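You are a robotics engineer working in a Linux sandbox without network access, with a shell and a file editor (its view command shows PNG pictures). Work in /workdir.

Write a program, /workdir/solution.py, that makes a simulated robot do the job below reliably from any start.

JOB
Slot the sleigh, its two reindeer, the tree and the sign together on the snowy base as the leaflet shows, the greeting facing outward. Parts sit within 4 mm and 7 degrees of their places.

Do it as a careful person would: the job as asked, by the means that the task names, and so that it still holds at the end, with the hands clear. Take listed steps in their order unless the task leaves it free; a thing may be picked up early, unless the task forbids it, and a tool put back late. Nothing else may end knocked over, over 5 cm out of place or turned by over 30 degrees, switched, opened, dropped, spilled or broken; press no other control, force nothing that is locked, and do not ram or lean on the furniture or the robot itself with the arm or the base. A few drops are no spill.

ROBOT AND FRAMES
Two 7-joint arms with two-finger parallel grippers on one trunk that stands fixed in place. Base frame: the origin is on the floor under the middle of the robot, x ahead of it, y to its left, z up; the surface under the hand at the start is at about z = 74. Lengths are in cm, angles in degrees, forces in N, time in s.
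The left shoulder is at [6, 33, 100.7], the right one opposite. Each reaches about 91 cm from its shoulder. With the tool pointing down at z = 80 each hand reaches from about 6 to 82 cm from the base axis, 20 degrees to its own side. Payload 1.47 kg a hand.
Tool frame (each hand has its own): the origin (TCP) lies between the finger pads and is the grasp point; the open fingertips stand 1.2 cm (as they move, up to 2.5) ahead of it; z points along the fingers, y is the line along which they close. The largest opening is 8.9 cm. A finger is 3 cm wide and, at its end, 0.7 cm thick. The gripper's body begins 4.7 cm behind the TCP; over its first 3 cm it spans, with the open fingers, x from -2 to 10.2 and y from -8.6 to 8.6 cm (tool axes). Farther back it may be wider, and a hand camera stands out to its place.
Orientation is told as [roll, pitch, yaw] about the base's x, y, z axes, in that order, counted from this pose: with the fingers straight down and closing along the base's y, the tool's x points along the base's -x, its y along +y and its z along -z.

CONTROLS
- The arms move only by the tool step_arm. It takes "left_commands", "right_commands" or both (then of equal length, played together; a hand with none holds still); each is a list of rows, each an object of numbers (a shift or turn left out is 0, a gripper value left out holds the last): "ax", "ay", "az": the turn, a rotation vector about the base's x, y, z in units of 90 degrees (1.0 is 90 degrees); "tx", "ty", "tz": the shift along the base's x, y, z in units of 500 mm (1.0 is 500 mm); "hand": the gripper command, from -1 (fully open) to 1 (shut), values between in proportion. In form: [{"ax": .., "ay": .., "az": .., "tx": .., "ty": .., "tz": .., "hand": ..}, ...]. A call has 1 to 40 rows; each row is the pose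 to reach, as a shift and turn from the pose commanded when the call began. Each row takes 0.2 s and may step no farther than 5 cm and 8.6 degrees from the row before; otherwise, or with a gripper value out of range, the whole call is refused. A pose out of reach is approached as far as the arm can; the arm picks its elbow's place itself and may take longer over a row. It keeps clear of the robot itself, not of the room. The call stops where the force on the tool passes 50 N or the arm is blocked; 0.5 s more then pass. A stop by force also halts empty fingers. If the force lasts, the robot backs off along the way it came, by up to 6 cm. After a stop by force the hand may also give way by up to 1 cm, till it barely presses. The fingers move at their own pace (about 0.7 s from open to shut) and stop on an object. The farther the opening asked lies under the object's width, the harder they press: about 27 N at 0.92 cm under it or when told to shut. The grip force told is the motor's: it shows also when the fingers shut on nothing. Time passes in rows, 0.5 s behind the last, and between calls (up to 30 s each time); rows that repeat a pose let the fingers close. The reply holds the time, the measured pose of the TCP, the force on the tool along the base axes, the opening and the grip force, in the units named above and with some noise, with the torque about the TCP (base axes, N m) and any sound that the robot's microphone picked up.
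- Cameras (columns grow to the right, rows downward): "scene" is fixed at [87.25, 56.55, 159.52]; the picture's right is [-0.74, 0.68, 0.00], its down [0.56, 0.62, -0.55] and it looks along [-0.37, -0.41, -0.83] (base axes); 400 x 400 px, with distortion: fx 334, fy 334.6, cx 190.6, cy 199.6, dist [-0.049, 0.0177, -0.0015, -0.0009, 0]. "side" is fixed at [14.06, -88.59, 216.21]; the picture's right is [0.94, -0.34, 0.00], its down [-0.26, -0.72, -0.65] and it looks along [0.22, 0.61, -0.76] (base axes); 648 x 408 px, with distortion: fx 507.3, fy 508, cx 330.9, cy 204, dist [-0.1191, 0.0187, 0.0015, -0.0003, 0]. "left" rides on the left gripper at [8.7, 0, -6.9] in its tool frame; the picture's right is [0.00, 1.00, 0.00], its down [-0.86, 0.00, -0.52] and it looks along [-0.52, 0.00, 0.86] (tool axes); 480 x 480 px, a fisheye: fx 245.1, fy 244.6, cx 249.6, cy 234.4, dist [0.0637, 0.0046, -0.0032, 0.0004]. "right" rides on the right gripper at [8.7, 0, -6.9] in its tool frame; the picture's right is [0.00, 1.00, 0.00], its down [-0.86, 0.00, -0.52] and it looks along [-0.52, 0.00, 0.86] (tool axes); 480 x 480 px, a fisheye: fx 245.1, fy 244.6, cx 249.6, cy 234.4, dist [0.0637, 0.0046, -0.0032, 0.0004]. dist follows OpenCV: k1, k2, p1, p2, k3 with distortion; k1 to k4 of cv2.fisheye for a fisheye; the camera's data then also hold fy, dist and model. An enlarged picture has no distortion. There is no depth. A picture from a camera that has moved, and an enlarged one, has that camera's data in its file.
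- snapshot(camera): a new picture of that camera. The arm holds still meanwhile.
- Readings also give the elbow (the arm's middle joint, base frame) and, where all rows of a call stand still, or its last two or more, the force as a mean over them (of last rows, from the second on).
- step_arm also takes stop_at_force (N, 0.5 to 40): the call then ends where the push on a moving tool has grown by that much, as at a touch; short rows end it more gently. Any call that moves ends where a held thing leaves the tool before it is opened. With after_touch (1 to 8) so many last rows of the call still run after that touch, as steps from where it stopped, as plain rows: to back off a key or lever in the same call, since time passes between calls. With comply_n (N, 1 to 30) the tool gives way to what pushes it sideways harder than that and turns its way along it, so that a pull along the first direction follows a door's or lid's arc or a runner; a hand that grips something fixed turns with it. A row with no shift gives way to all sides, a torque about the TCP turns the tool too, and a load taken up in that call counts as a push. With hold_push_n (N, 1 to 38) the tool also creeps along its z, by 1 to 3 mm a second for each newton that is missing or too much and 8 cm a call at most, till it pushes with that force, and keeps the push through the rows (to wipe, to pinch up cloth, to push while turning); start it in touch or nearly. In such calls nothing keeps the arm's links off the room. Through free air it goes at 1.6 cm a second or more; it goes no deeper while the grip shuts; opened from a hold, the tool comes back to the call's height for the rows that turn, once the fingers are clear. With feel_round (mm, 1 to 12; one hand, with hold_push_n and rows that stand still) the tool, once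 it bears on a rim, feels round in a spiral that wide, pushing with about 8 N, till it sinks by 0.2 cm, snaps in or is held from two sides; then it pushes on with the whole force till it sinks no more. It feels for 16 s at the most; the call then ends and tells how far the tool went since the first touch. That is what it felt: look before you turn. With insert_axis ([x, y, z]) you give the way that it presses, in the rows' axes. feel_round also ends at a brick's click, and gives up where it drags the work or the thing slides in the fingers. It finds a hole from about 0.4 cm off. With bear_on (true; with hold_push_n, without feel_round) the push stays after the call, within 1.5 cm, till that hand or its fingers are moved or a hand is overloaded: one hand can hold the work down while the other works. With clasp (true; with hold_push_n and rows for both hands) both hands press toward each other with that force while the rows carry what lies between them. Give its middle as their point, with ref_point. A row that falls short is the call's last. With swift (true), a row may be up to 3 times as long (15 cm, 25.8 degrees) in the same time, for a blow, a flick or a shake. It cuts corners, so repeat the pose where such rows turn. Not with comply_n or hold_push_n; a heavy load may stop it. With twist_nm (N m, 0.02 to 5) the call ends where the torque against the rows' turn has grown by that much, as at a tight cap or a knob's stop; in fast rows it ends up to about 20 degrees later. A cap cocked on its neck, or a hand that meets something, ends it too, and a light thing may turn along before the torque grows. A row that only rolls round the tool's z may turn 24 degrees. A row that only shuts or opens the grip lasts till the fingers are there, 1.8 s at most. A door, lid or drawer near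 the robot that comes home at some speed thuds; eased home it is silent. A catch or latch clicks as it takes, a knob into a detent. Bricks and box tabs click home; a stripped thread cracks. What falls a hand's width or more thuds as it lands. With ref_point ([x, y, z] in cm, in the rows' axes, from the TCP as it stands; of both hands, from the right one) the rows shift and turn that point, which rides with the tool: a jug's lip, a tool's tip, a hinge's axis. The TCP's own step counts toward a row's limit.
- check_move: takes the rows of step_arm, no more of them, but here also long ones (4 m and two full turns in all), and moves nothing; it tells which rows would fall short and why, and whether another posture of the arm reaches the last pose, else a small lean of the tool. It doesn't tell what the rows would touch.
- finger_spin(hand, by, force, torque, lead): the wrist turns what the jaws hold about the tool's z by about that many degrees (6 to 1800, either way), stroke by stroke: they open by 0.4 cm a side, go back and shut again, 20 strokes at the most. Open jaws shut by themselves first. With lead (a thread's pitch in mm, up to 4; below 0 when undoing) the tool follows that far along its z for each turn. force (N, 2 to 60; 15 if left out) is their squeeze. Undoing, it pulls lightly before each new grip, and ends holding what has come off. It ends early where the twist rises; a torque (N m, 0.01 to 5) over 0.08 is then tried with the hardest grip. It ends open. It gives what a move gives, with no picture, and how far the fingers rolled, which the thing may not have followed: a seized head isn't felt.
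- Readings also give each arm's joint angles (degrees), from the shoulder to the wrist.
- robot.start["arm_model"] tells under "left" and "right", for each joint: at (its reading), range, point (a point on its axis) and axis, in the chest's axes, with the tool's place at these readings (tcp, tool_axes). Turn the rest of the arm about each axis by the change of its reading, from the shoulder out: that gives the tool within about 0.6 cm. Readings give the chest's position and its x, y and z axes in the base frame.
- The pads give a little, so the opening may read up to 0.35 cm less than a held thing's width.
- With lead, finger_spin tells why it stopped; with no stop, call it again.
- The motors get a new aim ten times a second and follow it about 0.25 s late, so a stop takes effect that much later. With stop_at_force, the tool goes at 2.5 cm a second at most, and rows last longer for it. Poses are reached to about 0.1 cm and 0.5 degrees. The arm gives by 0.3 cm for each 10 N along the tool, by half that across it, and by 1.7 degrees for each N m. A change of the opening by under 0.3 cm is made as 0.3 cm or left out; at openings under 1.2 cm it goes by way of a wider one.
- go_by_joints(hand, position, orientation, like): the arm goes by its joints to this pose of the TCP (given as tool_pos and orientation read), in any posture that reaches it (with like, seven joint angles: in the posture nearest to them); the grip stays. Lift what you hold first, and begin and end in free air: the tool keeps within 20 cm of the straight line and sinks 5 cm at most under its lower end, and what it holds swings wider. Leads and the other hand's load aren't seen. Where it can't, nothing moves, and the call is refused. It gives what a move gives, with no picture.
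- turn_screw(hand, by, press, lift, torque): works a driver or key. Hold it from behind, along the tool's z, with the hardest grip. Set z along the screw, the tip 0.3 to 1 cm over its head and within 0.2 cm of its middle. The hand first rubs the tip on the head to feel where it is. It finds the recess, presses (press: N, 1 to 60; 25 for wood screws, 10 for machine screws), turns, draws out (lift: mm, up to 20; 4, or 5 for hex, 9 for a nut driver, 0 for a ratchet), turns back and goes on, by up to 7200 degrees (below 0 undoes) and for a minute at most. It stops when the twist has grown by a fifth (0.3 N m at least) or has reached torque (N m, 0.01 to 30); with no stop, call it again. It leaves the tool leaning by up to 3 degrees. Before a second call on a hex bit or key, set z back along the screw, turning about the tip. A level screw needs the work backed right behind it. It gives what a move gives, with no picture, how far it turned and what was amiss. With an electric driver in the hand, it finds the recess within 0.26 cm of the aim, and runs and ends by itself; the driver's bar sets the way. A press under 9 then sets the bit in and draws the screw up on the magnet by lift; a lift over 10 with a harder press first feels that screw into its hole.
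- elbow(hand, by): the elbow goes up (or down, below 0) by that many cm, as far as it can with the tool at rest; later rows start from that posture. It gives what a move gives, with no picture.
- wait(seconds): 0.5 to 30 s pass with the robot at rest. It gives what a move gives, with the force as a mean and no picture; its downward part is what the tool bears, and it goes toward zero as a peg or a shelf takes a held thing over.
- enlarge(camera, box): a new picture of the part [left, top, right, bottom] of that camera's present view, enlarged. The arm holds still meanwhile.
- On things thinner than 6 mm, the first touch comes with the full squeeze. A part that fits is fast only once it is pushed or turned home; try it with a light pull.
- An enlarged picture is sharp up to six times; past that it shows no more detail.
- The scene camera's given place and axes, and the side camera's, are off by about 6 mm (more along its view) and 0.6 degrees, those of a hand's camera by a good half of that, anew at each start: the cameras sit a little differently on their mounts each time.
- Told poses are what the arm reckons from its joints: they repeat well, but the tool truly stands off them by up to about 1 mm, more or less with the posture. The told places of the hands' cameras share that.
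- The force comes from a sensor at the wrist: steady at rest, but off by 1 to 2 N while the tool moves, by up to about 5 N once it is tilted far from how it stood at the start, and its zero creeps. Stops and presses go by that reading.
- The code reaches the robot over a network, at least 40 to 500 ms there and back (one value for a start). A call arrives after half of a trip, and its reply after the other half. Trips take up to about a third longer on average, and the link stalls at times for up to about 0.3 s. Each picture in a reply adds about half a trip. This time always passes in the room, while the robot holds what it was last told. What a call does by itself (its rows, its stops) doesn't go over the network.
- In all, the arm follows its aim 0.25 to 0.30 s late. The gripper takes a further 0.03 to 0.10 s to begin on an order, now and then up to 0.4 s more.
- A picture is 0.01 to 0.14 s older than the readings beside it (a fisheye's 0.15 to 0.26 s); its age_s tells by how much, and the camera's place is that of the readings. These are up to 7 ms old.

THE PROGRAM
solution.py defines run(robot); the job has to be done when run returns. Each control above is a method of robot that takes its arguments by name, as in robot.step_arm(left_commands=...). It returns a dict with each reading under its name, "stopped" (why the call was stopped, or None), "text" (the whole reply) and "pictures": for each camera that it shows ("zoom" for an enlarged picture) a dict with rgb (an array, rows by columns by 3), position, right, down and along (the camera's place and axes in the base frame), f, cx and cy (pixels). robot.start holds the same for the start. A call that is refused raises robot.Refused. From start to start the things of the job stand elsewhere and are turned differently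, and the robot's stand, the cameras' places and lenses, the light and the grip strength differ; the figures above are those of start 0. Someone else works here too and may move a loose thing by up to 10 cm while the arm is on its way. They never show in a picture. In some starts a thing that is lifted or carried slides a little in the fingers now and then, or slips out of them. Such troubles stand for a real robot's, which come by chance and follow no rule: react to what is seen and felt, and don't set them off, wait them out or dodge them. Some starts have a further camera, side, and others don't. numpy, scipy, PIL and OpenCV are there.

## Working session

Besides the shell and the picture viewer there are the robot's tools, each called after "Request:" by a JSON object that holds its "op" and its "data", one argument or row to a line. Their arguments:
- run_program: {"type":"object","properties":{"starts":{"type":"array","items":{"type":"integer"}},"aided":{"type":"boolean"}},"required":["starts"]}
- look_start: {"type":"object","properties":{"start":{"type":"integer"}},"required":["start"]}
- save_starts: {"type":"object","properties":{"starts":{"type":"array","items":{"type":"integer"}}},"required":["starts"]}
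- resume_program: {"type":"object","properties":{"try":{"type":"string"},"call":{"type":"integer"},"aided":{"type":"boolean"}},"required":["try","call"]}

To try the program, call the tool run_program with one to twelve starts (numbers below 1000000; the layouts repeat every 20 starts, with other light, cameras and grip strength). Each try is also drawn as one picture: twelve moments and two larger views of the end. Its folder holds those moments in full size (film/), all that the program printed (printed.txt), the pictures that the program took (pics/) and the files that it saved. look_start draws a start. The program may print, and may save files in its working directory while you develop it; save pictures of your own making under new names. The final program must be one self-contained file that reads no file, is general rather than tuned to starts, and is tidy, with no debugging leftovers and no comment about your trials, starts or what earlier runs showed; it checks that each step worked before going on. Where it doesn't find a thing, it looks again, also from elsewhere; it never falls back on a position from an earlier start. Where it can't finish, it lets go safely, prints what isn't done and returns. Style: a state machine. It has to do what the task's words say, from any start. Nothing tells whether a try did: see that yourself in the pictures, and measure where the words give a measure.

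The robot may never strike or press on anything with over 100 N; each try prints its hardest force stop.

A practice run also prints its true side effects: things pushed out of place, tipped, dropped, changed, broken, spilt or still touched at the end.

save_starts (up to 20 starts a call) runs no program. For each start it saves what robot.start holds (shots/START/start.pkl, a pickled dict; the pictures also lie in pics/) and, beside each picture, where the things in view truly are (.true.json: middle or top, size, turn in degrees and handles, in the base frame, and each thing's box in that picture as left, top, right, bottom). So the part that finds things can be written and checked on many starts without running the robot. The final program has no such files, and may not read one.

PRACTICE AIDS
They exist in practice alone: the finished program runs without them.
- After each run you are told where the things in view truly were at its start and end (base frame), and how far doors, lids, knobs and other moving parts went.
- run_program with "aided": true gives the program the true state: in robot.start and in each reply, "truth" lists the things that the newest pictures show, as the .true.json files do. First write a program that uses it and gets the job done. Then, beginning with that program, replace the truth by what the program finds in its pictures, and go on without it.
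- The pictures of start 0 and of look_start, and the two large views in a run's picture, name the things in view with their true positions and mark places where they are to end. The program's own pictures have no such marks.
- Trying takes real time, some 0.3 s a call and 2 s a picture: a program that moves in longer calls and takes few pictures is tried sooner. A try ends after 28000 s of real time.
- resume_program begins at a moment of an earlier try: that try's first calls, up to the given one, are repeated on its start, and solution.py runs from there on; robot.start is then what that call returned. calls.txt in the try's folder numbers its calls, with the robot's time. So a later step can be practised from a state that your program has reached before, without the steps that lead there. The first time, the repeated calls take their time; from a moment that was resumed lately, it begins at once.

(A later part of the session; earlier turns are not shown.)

Request:
{"op": "run_program", "data": {
  "starts": [1,5,6,23],
  "aided": true
}}

```text
start 1: the program ran to its end; ended at 2439 s after 847 calls; force stops 1, the hardest at 50 N; side effects: none; picture: runs/018_start1/film.png
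truly, at the start (base frame, cm): snowy base middle [51.8, -11.7, 74.8], turned 22.0 degrees; sleigh wall middle [56.8, 23.0, 80.5], turned -73.0 degrees; seat bearer middle [38.5, 22.8, 76.5], turned -73.0 degrees; sleigh wall middle [61.0, 24.3, 80.5], turned -73.0 degrees; seat bearer middle [41.4, 13.2, 76.5], turned -73.0 degrees; sleigh backrest middle [46.9, 25.4, 78.1], turned -73.0 degrees; sleigh dashboard middle [49.9, 15.8, 77.3], turned -73.0 degrees; sleigh seat middle [55.5, -40.9, 76.3], turned -89.0 degrees; short tree half middle [51.1, 26.7, 79.6], turned -73.0 degrees; tall tree half middle [54.1, 17.1, 80.3], turned -73.0 degrees; tree star middle [46.2, 12.8, 77.2], turned -73.0 degrees; greeting sign middle [43.0, 23.1, 76.8], turned -73.0 degrees; reindeer body middle [71.3, -37.0, 77.9], turned -89.0 degrees; reindeer leg piece middle [62.5, -33.8, 78.2], turned -89.0 degrees; reindeer leg piece middle [62.6, -40.8, 78.2], turned -89.0 degrees; antler piece middle [67.0, -37.7, 77.6], turned -89.0 degrees
truly, at the end (base frame, cm): snowy base middle [49.2, -9.5, 74.8], turned 24.0 degrees; sleigh wall middle [46.3, -8.0, 79.9], turned 24.0 degrees; seat bearer middle [45.2, -11.3, 78.9], turned -66.0 degrees; sleigh wall middle [48.4, -12.6, 79.9], turned 24.0 degrees; seat bearer middle [48.8, -9.7, 78.9], turned 114.0 degrees; sleigh backrest middle [42.5, -12.5, 82.1], turned -66.0 degrees; sleigh dashboard middle [51.4, -8.5, 80.6], turned 114.0 degrees; sleigh seat middle [47.0, -10.5, 79.8], turned 25.0 degrees; short tree half middle [34.7, -14.4, 79.0], turned -156.0 degrees; tall tree half middle [34.7, -14.4, 80.6], turned -66.0 degrees; tree star middle [34.7, -14.4, 85.3], turned -156.0 degrees; greeting sign middle [49.5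, -15.6, 76.2], turned 24.0 degrees; reindeer body middle [62.5, -6.8, 81.1], turned 24.0 degrees; reindeer leg piece middle [60.2, -7.9, 77.6], turned -66.0 degrees; reindeer leg piece middle [63.1, -6.6, 77.6], turned -66.0 degrees; antler piece middle [64.7, -5.9, 84.3], turned -66.0 degrees
Trouble: the wall slipped out
Trouble: the wall slipped out
Trouble: the fingers did not close on the wall
Trouble: the bearer slipped out
Trouble: the backrest slipped out
Trouble: the dashboard slipped out
Trouble: the leg slipped out
Trouble: the leg slipped out
Trouble: the fingers did not close on the leg
Trouble: stopped in row 3 (left hand): the held thing left the tool; the commanded pose is now the measured one
Trouble: the leg slipped out
Trouble: row 1 steps farther than a row can; nothing moved
Trouble: the fingers did not close on the leg
Trouble: the left arm did not get there
Trouble: the body slipped out
Trouble: stopped in row 11 (right hand): the force on the tool changed by as much as was asked; the commanded pose now lies on the row's line, as far along as the tool got
Trouble: stopped in row 12 (right hand): the force on the tool changed by as much as was asked; the commanded pose now lies on the row's line, as far along as the tool got
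Trouble: the fingers did not close on the body
Trouble: the fingers did not close on the body
Trouble: the fingers did not close on the body
Trouble: the fingers did not close on the body
Trouble: stopped in row 3 (right hand): the held thing left the tool; the commanded pose is now the measured one
Not done: body, antlers

start 5: the program ran to its end; ended at 1151 s after 535 calls; force stops 0; side effects: none; picture: runs/018_start5/film.png
truly, at the start (base frame, cm): snowy base middle [52.0, -4.3, 74.8], turned 72.0 degrees; sleigh wall middle [69.8, 28.8, 80.5], turned -101.0 degrees; seat bearer middle [53.5, 37.3, 76.5], turned -101.0 degrees; sleigh wall middle [74.1, 28.0, 80.5], turned -101.0 degrees; seat bearer middle [51.6, 27.4, 76.5], turned -101.0 degrees; sleigh backrest middle [62.1, 35.6, 78.1], turned -101.0 degrees; sleigh dashboard middle [60.2, 25.8, 77.3], turned -101.0 degrees; sleigh seat middle [52.2, -40.0, 76.3], turned -81.0 degrees; short tree half middle [66.4, 34.8, 79.6], turned -101.0 degrees; tall tree half middle [64.6, 25.0, 80.3], turned -101.0 degrees; tree star middle [55.6, 24.8, 77.2], turned -101.0 degrees; greeting sign middle [57.6, 35.4, 76.8], turned -101.0 degrees; reindeer body middle [67.4, -34.0, 77.9], turned -81.0 degrees; reindeer leg piece middle [58.2, -32.0, 78.2], turned -81.0 degrees; reindeer leg piece middle [59.3, -38.9, 78.2], turned -81.0 degrees; antler piece middle [63.2, -35.3, 77.6], turned -81.0 degrees
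truly, at the end (base frame, cm): snowy base middle [51.9, -4.4, 74.8], turned 72.0 degrees; sleigh wall middle [48.9, -5.5, 79.9], turned 72.0 degrees; seat bearer middle [50.6, -8.5, 78.9], turned 162.0 degrees; sleigh wall middle [53.7, -7.0, 79.9], turned 72.0 degrees; seat bearer middle [51.8, -4.7, 78.9], turned 162.0 degrees; sleigh backrest middle [49.7, -11.4, 82.1], turned -18.0 degrees; sleigh dashboard middle [52.7, -2.0, 80.6], turned 162.0 degrees; sleigh seat middle [47.6, -26.8, 74.1], turned -75.0 degrees; short tree half middle [45.9, -18.4, 79.0], turned -108.0 degrees; tall tree half middle [45.9, -18.4, 80.6], turned 162.0 degrees; tree star middle [45.9, -18.4, 85.3], turned -108.0 degrees; greeting sign middle [56.7, -8.2, 76.2], turned 72.0 degrees; reindeer body middle [58.8, 7.4, 81.1], turned 72.0 degrees; reindeer leg piece middle [58.0, 4.9, 77.6], turned -18.0 degrees; reindeer leg piece middle [59.0, 8.0, 77.6], turned -18.0 degrees; antler piece middle [59.5, 9.6, 84.3], turned -18.0 degrees
Trouble: the seat slipped out
Trouble: the backrest slipped out
Trouble: the leg slipped out
Trouble: the antlers slipped out
Not done: seat

start 6: the program ran to its end; ended at 1440 s after 626 calls; force stops 0; side effects: sl deer0 is still touched; picture: runs/018_start6/film.png
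truly, at the start (base frame, cm): snowy base middle [65.3, 6.0, 74.8], turned -162.0 degrees; sleigh wall middle [75.8, 44.6, 80.5], turned -78.0 degrees; seat bearer middle [57.5, 46.1, 76.5], turned -78.0 degrees; sleigh wall middle [80.1, 45.5, 80.5], turned -78.0 degrees; seat bearer middle [59.5, 36.3, 76.5], turned -78.0 degrees; sleigh backrest middle [66.1, 47.9, 78.1], turned -78.0 degrees; sleigh dashboard middle [68.2, 38.1, 77.3], turned -78.0 degrees; sleigh seat middle [57.9, -25.8, 76.3], turned -71.0 degrees; short tree half middle [70.4, 48.8, 79.6], turned -78.0 degrees; tall tree half middle [72.5, 39.0, 80.3], turned -78.0 degrees; tree star middle [64.2, 35.4, 77.2], turned -78.0 degrees; greeting sign middle [62.0, 46.0, 76.8], turned -78.0 degrees; reindeer body middle [71.8, -17.2, 77.9], turned -71.0 degrees; reindeer leg piece middle [62.3, -16.8, 78.2], turned -71.0 degrees; reindeer leg piece middle [64.6, -23.5, 78.2], turned -71.0 degrees; antler piece middle [67.8, -19.2, 77.6], turned -71.0 degrees
truly, at the end (base frame, cm): snowy base middle [55.8, 9.7, 74.8], turned -163.0 degrees; sleigh wall middle [58.5, 8.0, 79.9], turned -163.0 degrees; seat bearer middle [60.0, 11.1, 78.9], turned -72.0 degrees; sleigh wall middle [57.0, 12.7, 79.9], turned -163.0 degrees; seat bearer middle [56.2, 9.9, 78.9], turned -72.0 degrees; sleigh backrest middle [62.9, 12.0, 82.1], turned -72.0 degrees; sleigh dashboard middle [53.5, 9.0, 80.6], turned -72.0 degrees; sleigh seat middle [58.1, 10.5, 79.8], turned 17.0 degrees; short tree half middle [70.7, 13.0, 79.0], turned -163.0 degrees; tall tree half middle [70.8, 13.0, 80.6], turned -73.0 degrees; tree star middle [70.7, 13.0, 85.3], turned -163.0 degrees; greeting sign middle [56.2, 15.8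, 76.2], turned -163.0 degrees; reindeer body middle [17.9, -0.6, 8.0], turned -166.0 degrees; reindeer leg piece middle [44.7, 9.4, 77.6], turned -73.0 degrees; reindeer leg piece middle [41.7, 8.4, 77.6], turned -73.0 degrees; antler piece middle [67.4, -19.2, 77.6], turned -71.0 degrees
Trouble: the seat slipped out
Trouble: the leg slipped out
Trouble: the body slipped out
Trouble: the body slipped out
Not done: body, antlers

start 23: the program crashed; ended at 576 s after 225 calls; force stops 0; side effects: none; picture: runs/018_start23/film.png
truly, at the start (base frame, cm): snowy base middle [61.8, 0.8, 74.8], turned -44.0 degrees; sleigh wall middle [65.7, 32.5, 80.5], turned -91.0 degrees; seat bearer middle [48.2, 38.1, 76.5], turned -91.0 degrees; sleigh wall middle [70.1, 32.4, 80.5], turned -91.0 degrees; seat bearer middle [48.0, 28.1, 76.5], turned -91.0 degrees; sleigh backrest middle [57.0, 37.9, 78.1], turned -91.0 degrees; sleigh dashboard middle [56.8, 27.9, 77.3], turned -91.0 degrees; sleigh seat middle [48.6, -33.5, 76.3], turned -87.0 degrees; short tree half middle [61.4, 37.8, 79.6], turned -91.0 degrees; tall tree half middle [61.2, 27.8, 80.3], turned -91.0 degrees; tree star middle [52.4, 26.2, 77.2], turned -91.0 degrees; greeting sign middle [52.6, 37.0, 76.8], turned -91.0 degrees; reindeer body middle [64.3, -29.0, 77.9], turned -87.0 degrees; reindeer leg piece middle [55.3, -26.1, 78.2], turned -87.0 degrees; reindeer leg piece middle [55.7, -33.1, 78.2], turned -87.0 degrees; antler piece middle [59.9, -29.9, 77.6], turned -87.0 degrees
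truly, at the end (base frame, cm): snowy base middle [56.2, -0.7, 74.8], turned -44.0 degrees; sleigh wall middle [56.5, 2.6, 79.9], turned -44.0 degrees; seat bearer middle [48.2, 38.1, 76.5], turned -91.0 degrees; sleigh wall middle [64.2, 34.1, 77.4], turned -95.0 degrees; seat bearer middle [48.0, 28.1, 76.5], turned -91.0 degrees; sleigh backrest middle [57.0, 37.9, 78.1], turned -91.0 degrees; sleigh dashboard middle [56.8, 27.9, 77.3], turned -91.0 degrees; sleigh seat middle [48.6, -33.5, 76.3], turned -87.0 degrees; short tree half middle [61.2, 37.7, 79.6], turned -91.0 degrees; tall tree half middle [61.2, 27.8, 80.3], turned -91.0 degrees; tree star middle [52.3, 26.2, 77.2], turned -91.0 degrees; greeting sign middle [52.5, 37.0, 76.8], turned -91.0 degrees; reindeer body middle [64.3, -29.0, 77.9], turned -87.0 degrees; reindeer leg piece middle [39.9, -14.4, 74.1], turned 57.0 degrees; reindeer leg piece middle [55.7, -33.1, 78.2], turned -87.0 degrees; antler piece middle [59.9, -29.9, 77.6], turned -87.0 degrees
Trouble: the wall slipped out
Trouble: row 1 steps farther than a row can; nothing moved
Trouble: row 1 steps farther than a row can; nothing moved
Trouble: row 1 steps farther than a row can; nothing moved
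Trouble: row 1 steps farther than a row can; nothing moved
Trouble: row 1 steps farther than a row can; nothing moved
Trouble: the fingers did not close on the wall
Trouble: the leg slipped out
Trouble: the fingers did not close on the leg
Trouble: the leg slipped out
solution.py:2341: RuntimeWarning: invalid value encountered in arccos
  p = self.part; log('   found', p.centre, 'slope %d' % np.degrees(np.arccos(abs(p.pose[2, :3] @ p.normal))), 'up', p.pose[:3, 2], 'on', _par(p))
Traceback (most recent call last):
  File "solution.py", line 2272, in run
    Job(robot).run()
    ~~~~~~~~~~~~~~^^
  File "solution.py", line 1854, in run
    state = state() if patient else self.give_up(state)
            ~~~~~^^
  File "solution.py", line 2341, in g
    p = self.part; log('   found', p.centre, 'slope %d' % np.degrees(np.arccos(abs(p.pose[2, :3] @ p.normal))), 'up', p.pose[:3, 2], 'on', _par(p))
                                             ~~~~~~~~~~~^~~~~~~~~~~~~~~~~~~~~~~~~~~~~~~~~~~~~~~~~~~~~~~~~~~~~~
ValueError: cannot convert float NaN to integer
```

```bash
cd /workdir; export PYTHONDONTWRITEBYTECODE=1; sed -i 's/np.arccos(abs(p.pose\[2, :3\] @ p.normal))/np.arccos(min(1, abs(p.pose[2, :3] @ p.normal)))/' dev/footer.py; python dev/sum.py 018 | sed 's/TROUBLE the //g; s/ meet  hand_over / MH /g' | cut -c1-3500; wc -l solution.py
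```

```text
018_start1  | : stretch  survey  calibrate  calibrate  | wall0:agc<wall slipped out> seek {[47.98 8.68 75.74] slope 16 on None}{right w 6.74 relay tilt 16}agc MH cmiurk | wall1:agc<wall slipped out> seek {[ 58.98 -14. 76.74] slope 18 on base}{right w 7.14 relay tilt 18}ag<fingers did not close on the wall> recover  seek {[ 60.14 -14.17 75.7 ] slope 0 on base}{right w 5.11 relay tilt 0}agc MH cmiurk. | beare3:agc<bearer slipped out> seek {[ 52.03 -12.25 78.9 ] slope 89 on base}{left w 0.30 relay tilt 9}agc MH cmiurk. | backr5:agc<backrest slipped out> seek {[46.99 24.9 78.06] slope 89 on left rack}{right w 0.30 direct tilt 0}agcmiurk | dashb6:agc<dashboard slipped out> seek {[48.22 13.3 76.29] slope 0 on left rack}{right w 6.60 relay tilt 0}agc MH cmiurk | leg7:agc<leg slipped out> seek {[ 58.72 -19.69 74.15] slope 0 on None}{right w 5.70 relay tilt 0} draw_base  | dashb6:urk | leg7: seek {[ 58.72 -19.7 74.15] slope 0 on None}{right w 3.00 relay tilt 0}agc MH cmiurk | leg8:agc<leg slipped out> seek {[ 64.09 -10.55 75.69] slope 0 on base}{right w 5.70 relay tilt 0} draw_base  | leg7:urk | leg8: seek {[62.73 -9.11 75.67] slope 0 on base}{left w 5.70 relay tilt 0}ag<fingers did not close on the leg> recover  seek {[62.47 -8.48 75.66] slope 0 on base}{left w 5.70 relay tilt 0}ag<TROUBLE stopped in row 3 (left hand): the held thing > recover <leg slipped out> seek <REFUSED step_arm row 1 steps farther than a row can; ><TROUBLE row 1 steps farther than a row can; nothing m> recover  seek {[62.11 -7.99 75.67] slope 0 on base}{left w 5.70 relay tilt 0}ag<fingers did not close on the leg> recover  seek {[62.24 -8.04 75.69] slope 0 on base}{left w 5.70 relay tilt 0}agc MH c<left arm did not get there> recover c(0.24 0.05 -2.6 s0.98)miurk... | body12:agc<body slipped out>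 seek {[ 79.05 -28.1 74.15] slope 0 on None}{right w 7.08 relay tilt 20}ag<TROUBLE stopped in row 11 (right hand): the force on > recover  seek {[ 79.04 -28.1 74.15] slope 0 on None}{right w 7.08 relay tilt 19}ag<TROUBLE stopped in row 12 (right hand): the force on > recover  seek {[ 79.05 -28.1 74.15] slope 0 on None}{right w 7.08 relay tilt 19}ag<fingers did not close on the body> recover  seek {[ 79.42 -28.05 74.15] slope 0 on None}{right w 7.08 relay tilt 20}ag<fingers did not close on the body> recover  seek {[ 79.79 -28.36 74.15] slope 0 on None}{right w 7.08 relay tilt 20}ag<fingers did not close on the body> recover  seek {[ 80.18 -28.59 74.15] slope 0 on None}{right w 7.08 relay tilt 19}ag<fingers did not close on the body> give_up  | antle13:a<TROUBLE stopped in row 3 (right hand): the held thing> recover agcmiurk... | sign18:agcm(0.06 -0.07 0.0 s0.51)(0.06 -0.07 0.0 s0.51)iu(-0.00 -0.07 0.1 s0.61)(-0.00 -0.07 0.1 s0.61)rk | : inspect  restore  finish  

018_start23  | : stretch  survey  calibrate  calibrate . | wall1: draw_base  | wall0:urk | wall1:agc<wall slipped out> seek {[64.3 33.24 77.99] slope 30 on left rack}{left w 1.97 relay tilt 31}ag<REFUSED step_arm row 1 steps farther than a row can; ><TROUBLE row 1 steps farther than a row can; nothing m> recover  seek {[64.34 33.22 78. ] slope 30 on left rack}{left w 1.97 relay tilt 31}ag<REFUSED step_arm row 1 steps farther than a row can; ><TROUBLE row 1 steps farther than a row can; nothing m> recover  seek {[64.33 33.21 78. ] slope 30 on left rack}{left w 1.97 relay tilt 31}ag<REFUSED step_arm row 1 steps farther than a row can; ><TROUBLE row 1 steps farther than a row can; nothing m> recover  seek {[64.33 33.22 78.01] slope 30 on left rack}{left w 1.97 relay tilt 31}ag<REFUSED step_arm row 1 steps farther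 than a row can; ><TROUBLE row 1 steps farther than a row can; nothing m> recover  seek {[64.32 33.23 77.93] slope 29 on left rack}{left w 1.97 relay tilt 30}ag<REFUSED step_arm row 1 steps farther than a row can; ><TROUBLE row 1 steps farther than a row can; nothing m> recover  seek {[64.34 33.21 78.02] slope 30 on left rack}{left w 2.08 relay tilt 26}ag<fingers did not close on the wall> give_up  | leg7:agc<leg slipped out> seek {[ 60.97 -20.82 74.15] slope 0 on None}{right w 2.12 relay tilt 40}ag<fingers did not close on the leg> recover  seek {[ 61.9 -21.15 74.15] slope 0 on None}{right w 5.70 relay tilt 0}agc meet <leg slipped out> seek  

018_start5  | : stretch  survey  calibrate  calibrate  | wall0:agcmiuFiurk | wall1:agcmiuFiurk.. | seat4:agc<seat slipped out> seek {[ 47.64 -26.93 74.15] slope 0 on None} postpone  | backr5:agc<backrest slipped out> seek {[57.71 10.06 75.67] slope 0 on base}{right w 6.60 relay tilt 0}agc MH cmiurk.... | leg10:agc<leg slipped out> seek {[ 64.67 -45.2 78.06] slope 89 on right rack}{right w 0.30 direct tilt 0}agcmiurk. | body12:agcmiuFiurk | antle13:agc<antlers slipped out> seek {[ 62.16 -22.93 76.15] slope 89 on None}{right w 0.30 direct tilt 0}agcmiurk.... | sign18:agcm(0.02 0.04 0.1 s0.62)(0.02 0.04 0.1 s0.62)iu(0.00 0.00 0.0 s0.00)(0.00 0.00 0.0 s0.00)rk | seat4: seek {[ 47.68 -26.93 74.15] slope 0 on None} postpone  seek {[ 47.67 -26.93 74.15] slope 0 on None} postpone  give_up  | : inspect  restore  finish  

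018_start6  | : stretch  survey  calibrate  calibrate  | wall0: draw_rack agcmiurk | wall1: draw_rack  draw_base  | wall0: lift c(0.28 -0.69 12.3 s0.78)miuFiurk... | seat4:agc<seat slipped out> seek {[ 58.36 -24.34 76.22] slope 0 on right rack}{right w 5.60 direct tilt 0}agcmiuFiu(-0.12 -0.15 4.6 s0.74)iu(0.07 -0.04 0.3 s0.62)(0.07 -0.04 0.3 s0.62)rk.. | leg7:agc(-0.05 0.09 -0.5 s0.64)(-0.05 0.09 -0.5 s0.64)miurk | leg8:agc(-0.15 0.11 -0.3 s0.54)(-0.15 0.12 -0.3 s0.53)miurk | leg9:agc<leg slipped out> seek {[52.43 -2.77 74.15] slope 0 on None}{right w 3.00 relay tilt 0}agc MH cmiurk | leg10:agc(-0.07 0.15 -1.0 s0.56)(-0.07 0.15 -1.0 s0.56)miurk | body11:agc<body slipped out> seek  give_up  | body12: draw_rack agc<body slipped out> seek {[39.26 1.29 78.08] slope 89 on base}{left w 0.30 direct tilt 48}agcmiurk | antle14:agc(-0.10 -0.00 -0.9 s0.48)(-0.09 -0.02 -0.7 s0.49)miurk. | tall 16:agc(-0.00 0.54 0.0 s0.99)miuFiurk.. | : inspect  restore  restore  restore  finish  

2367 solution.py
```

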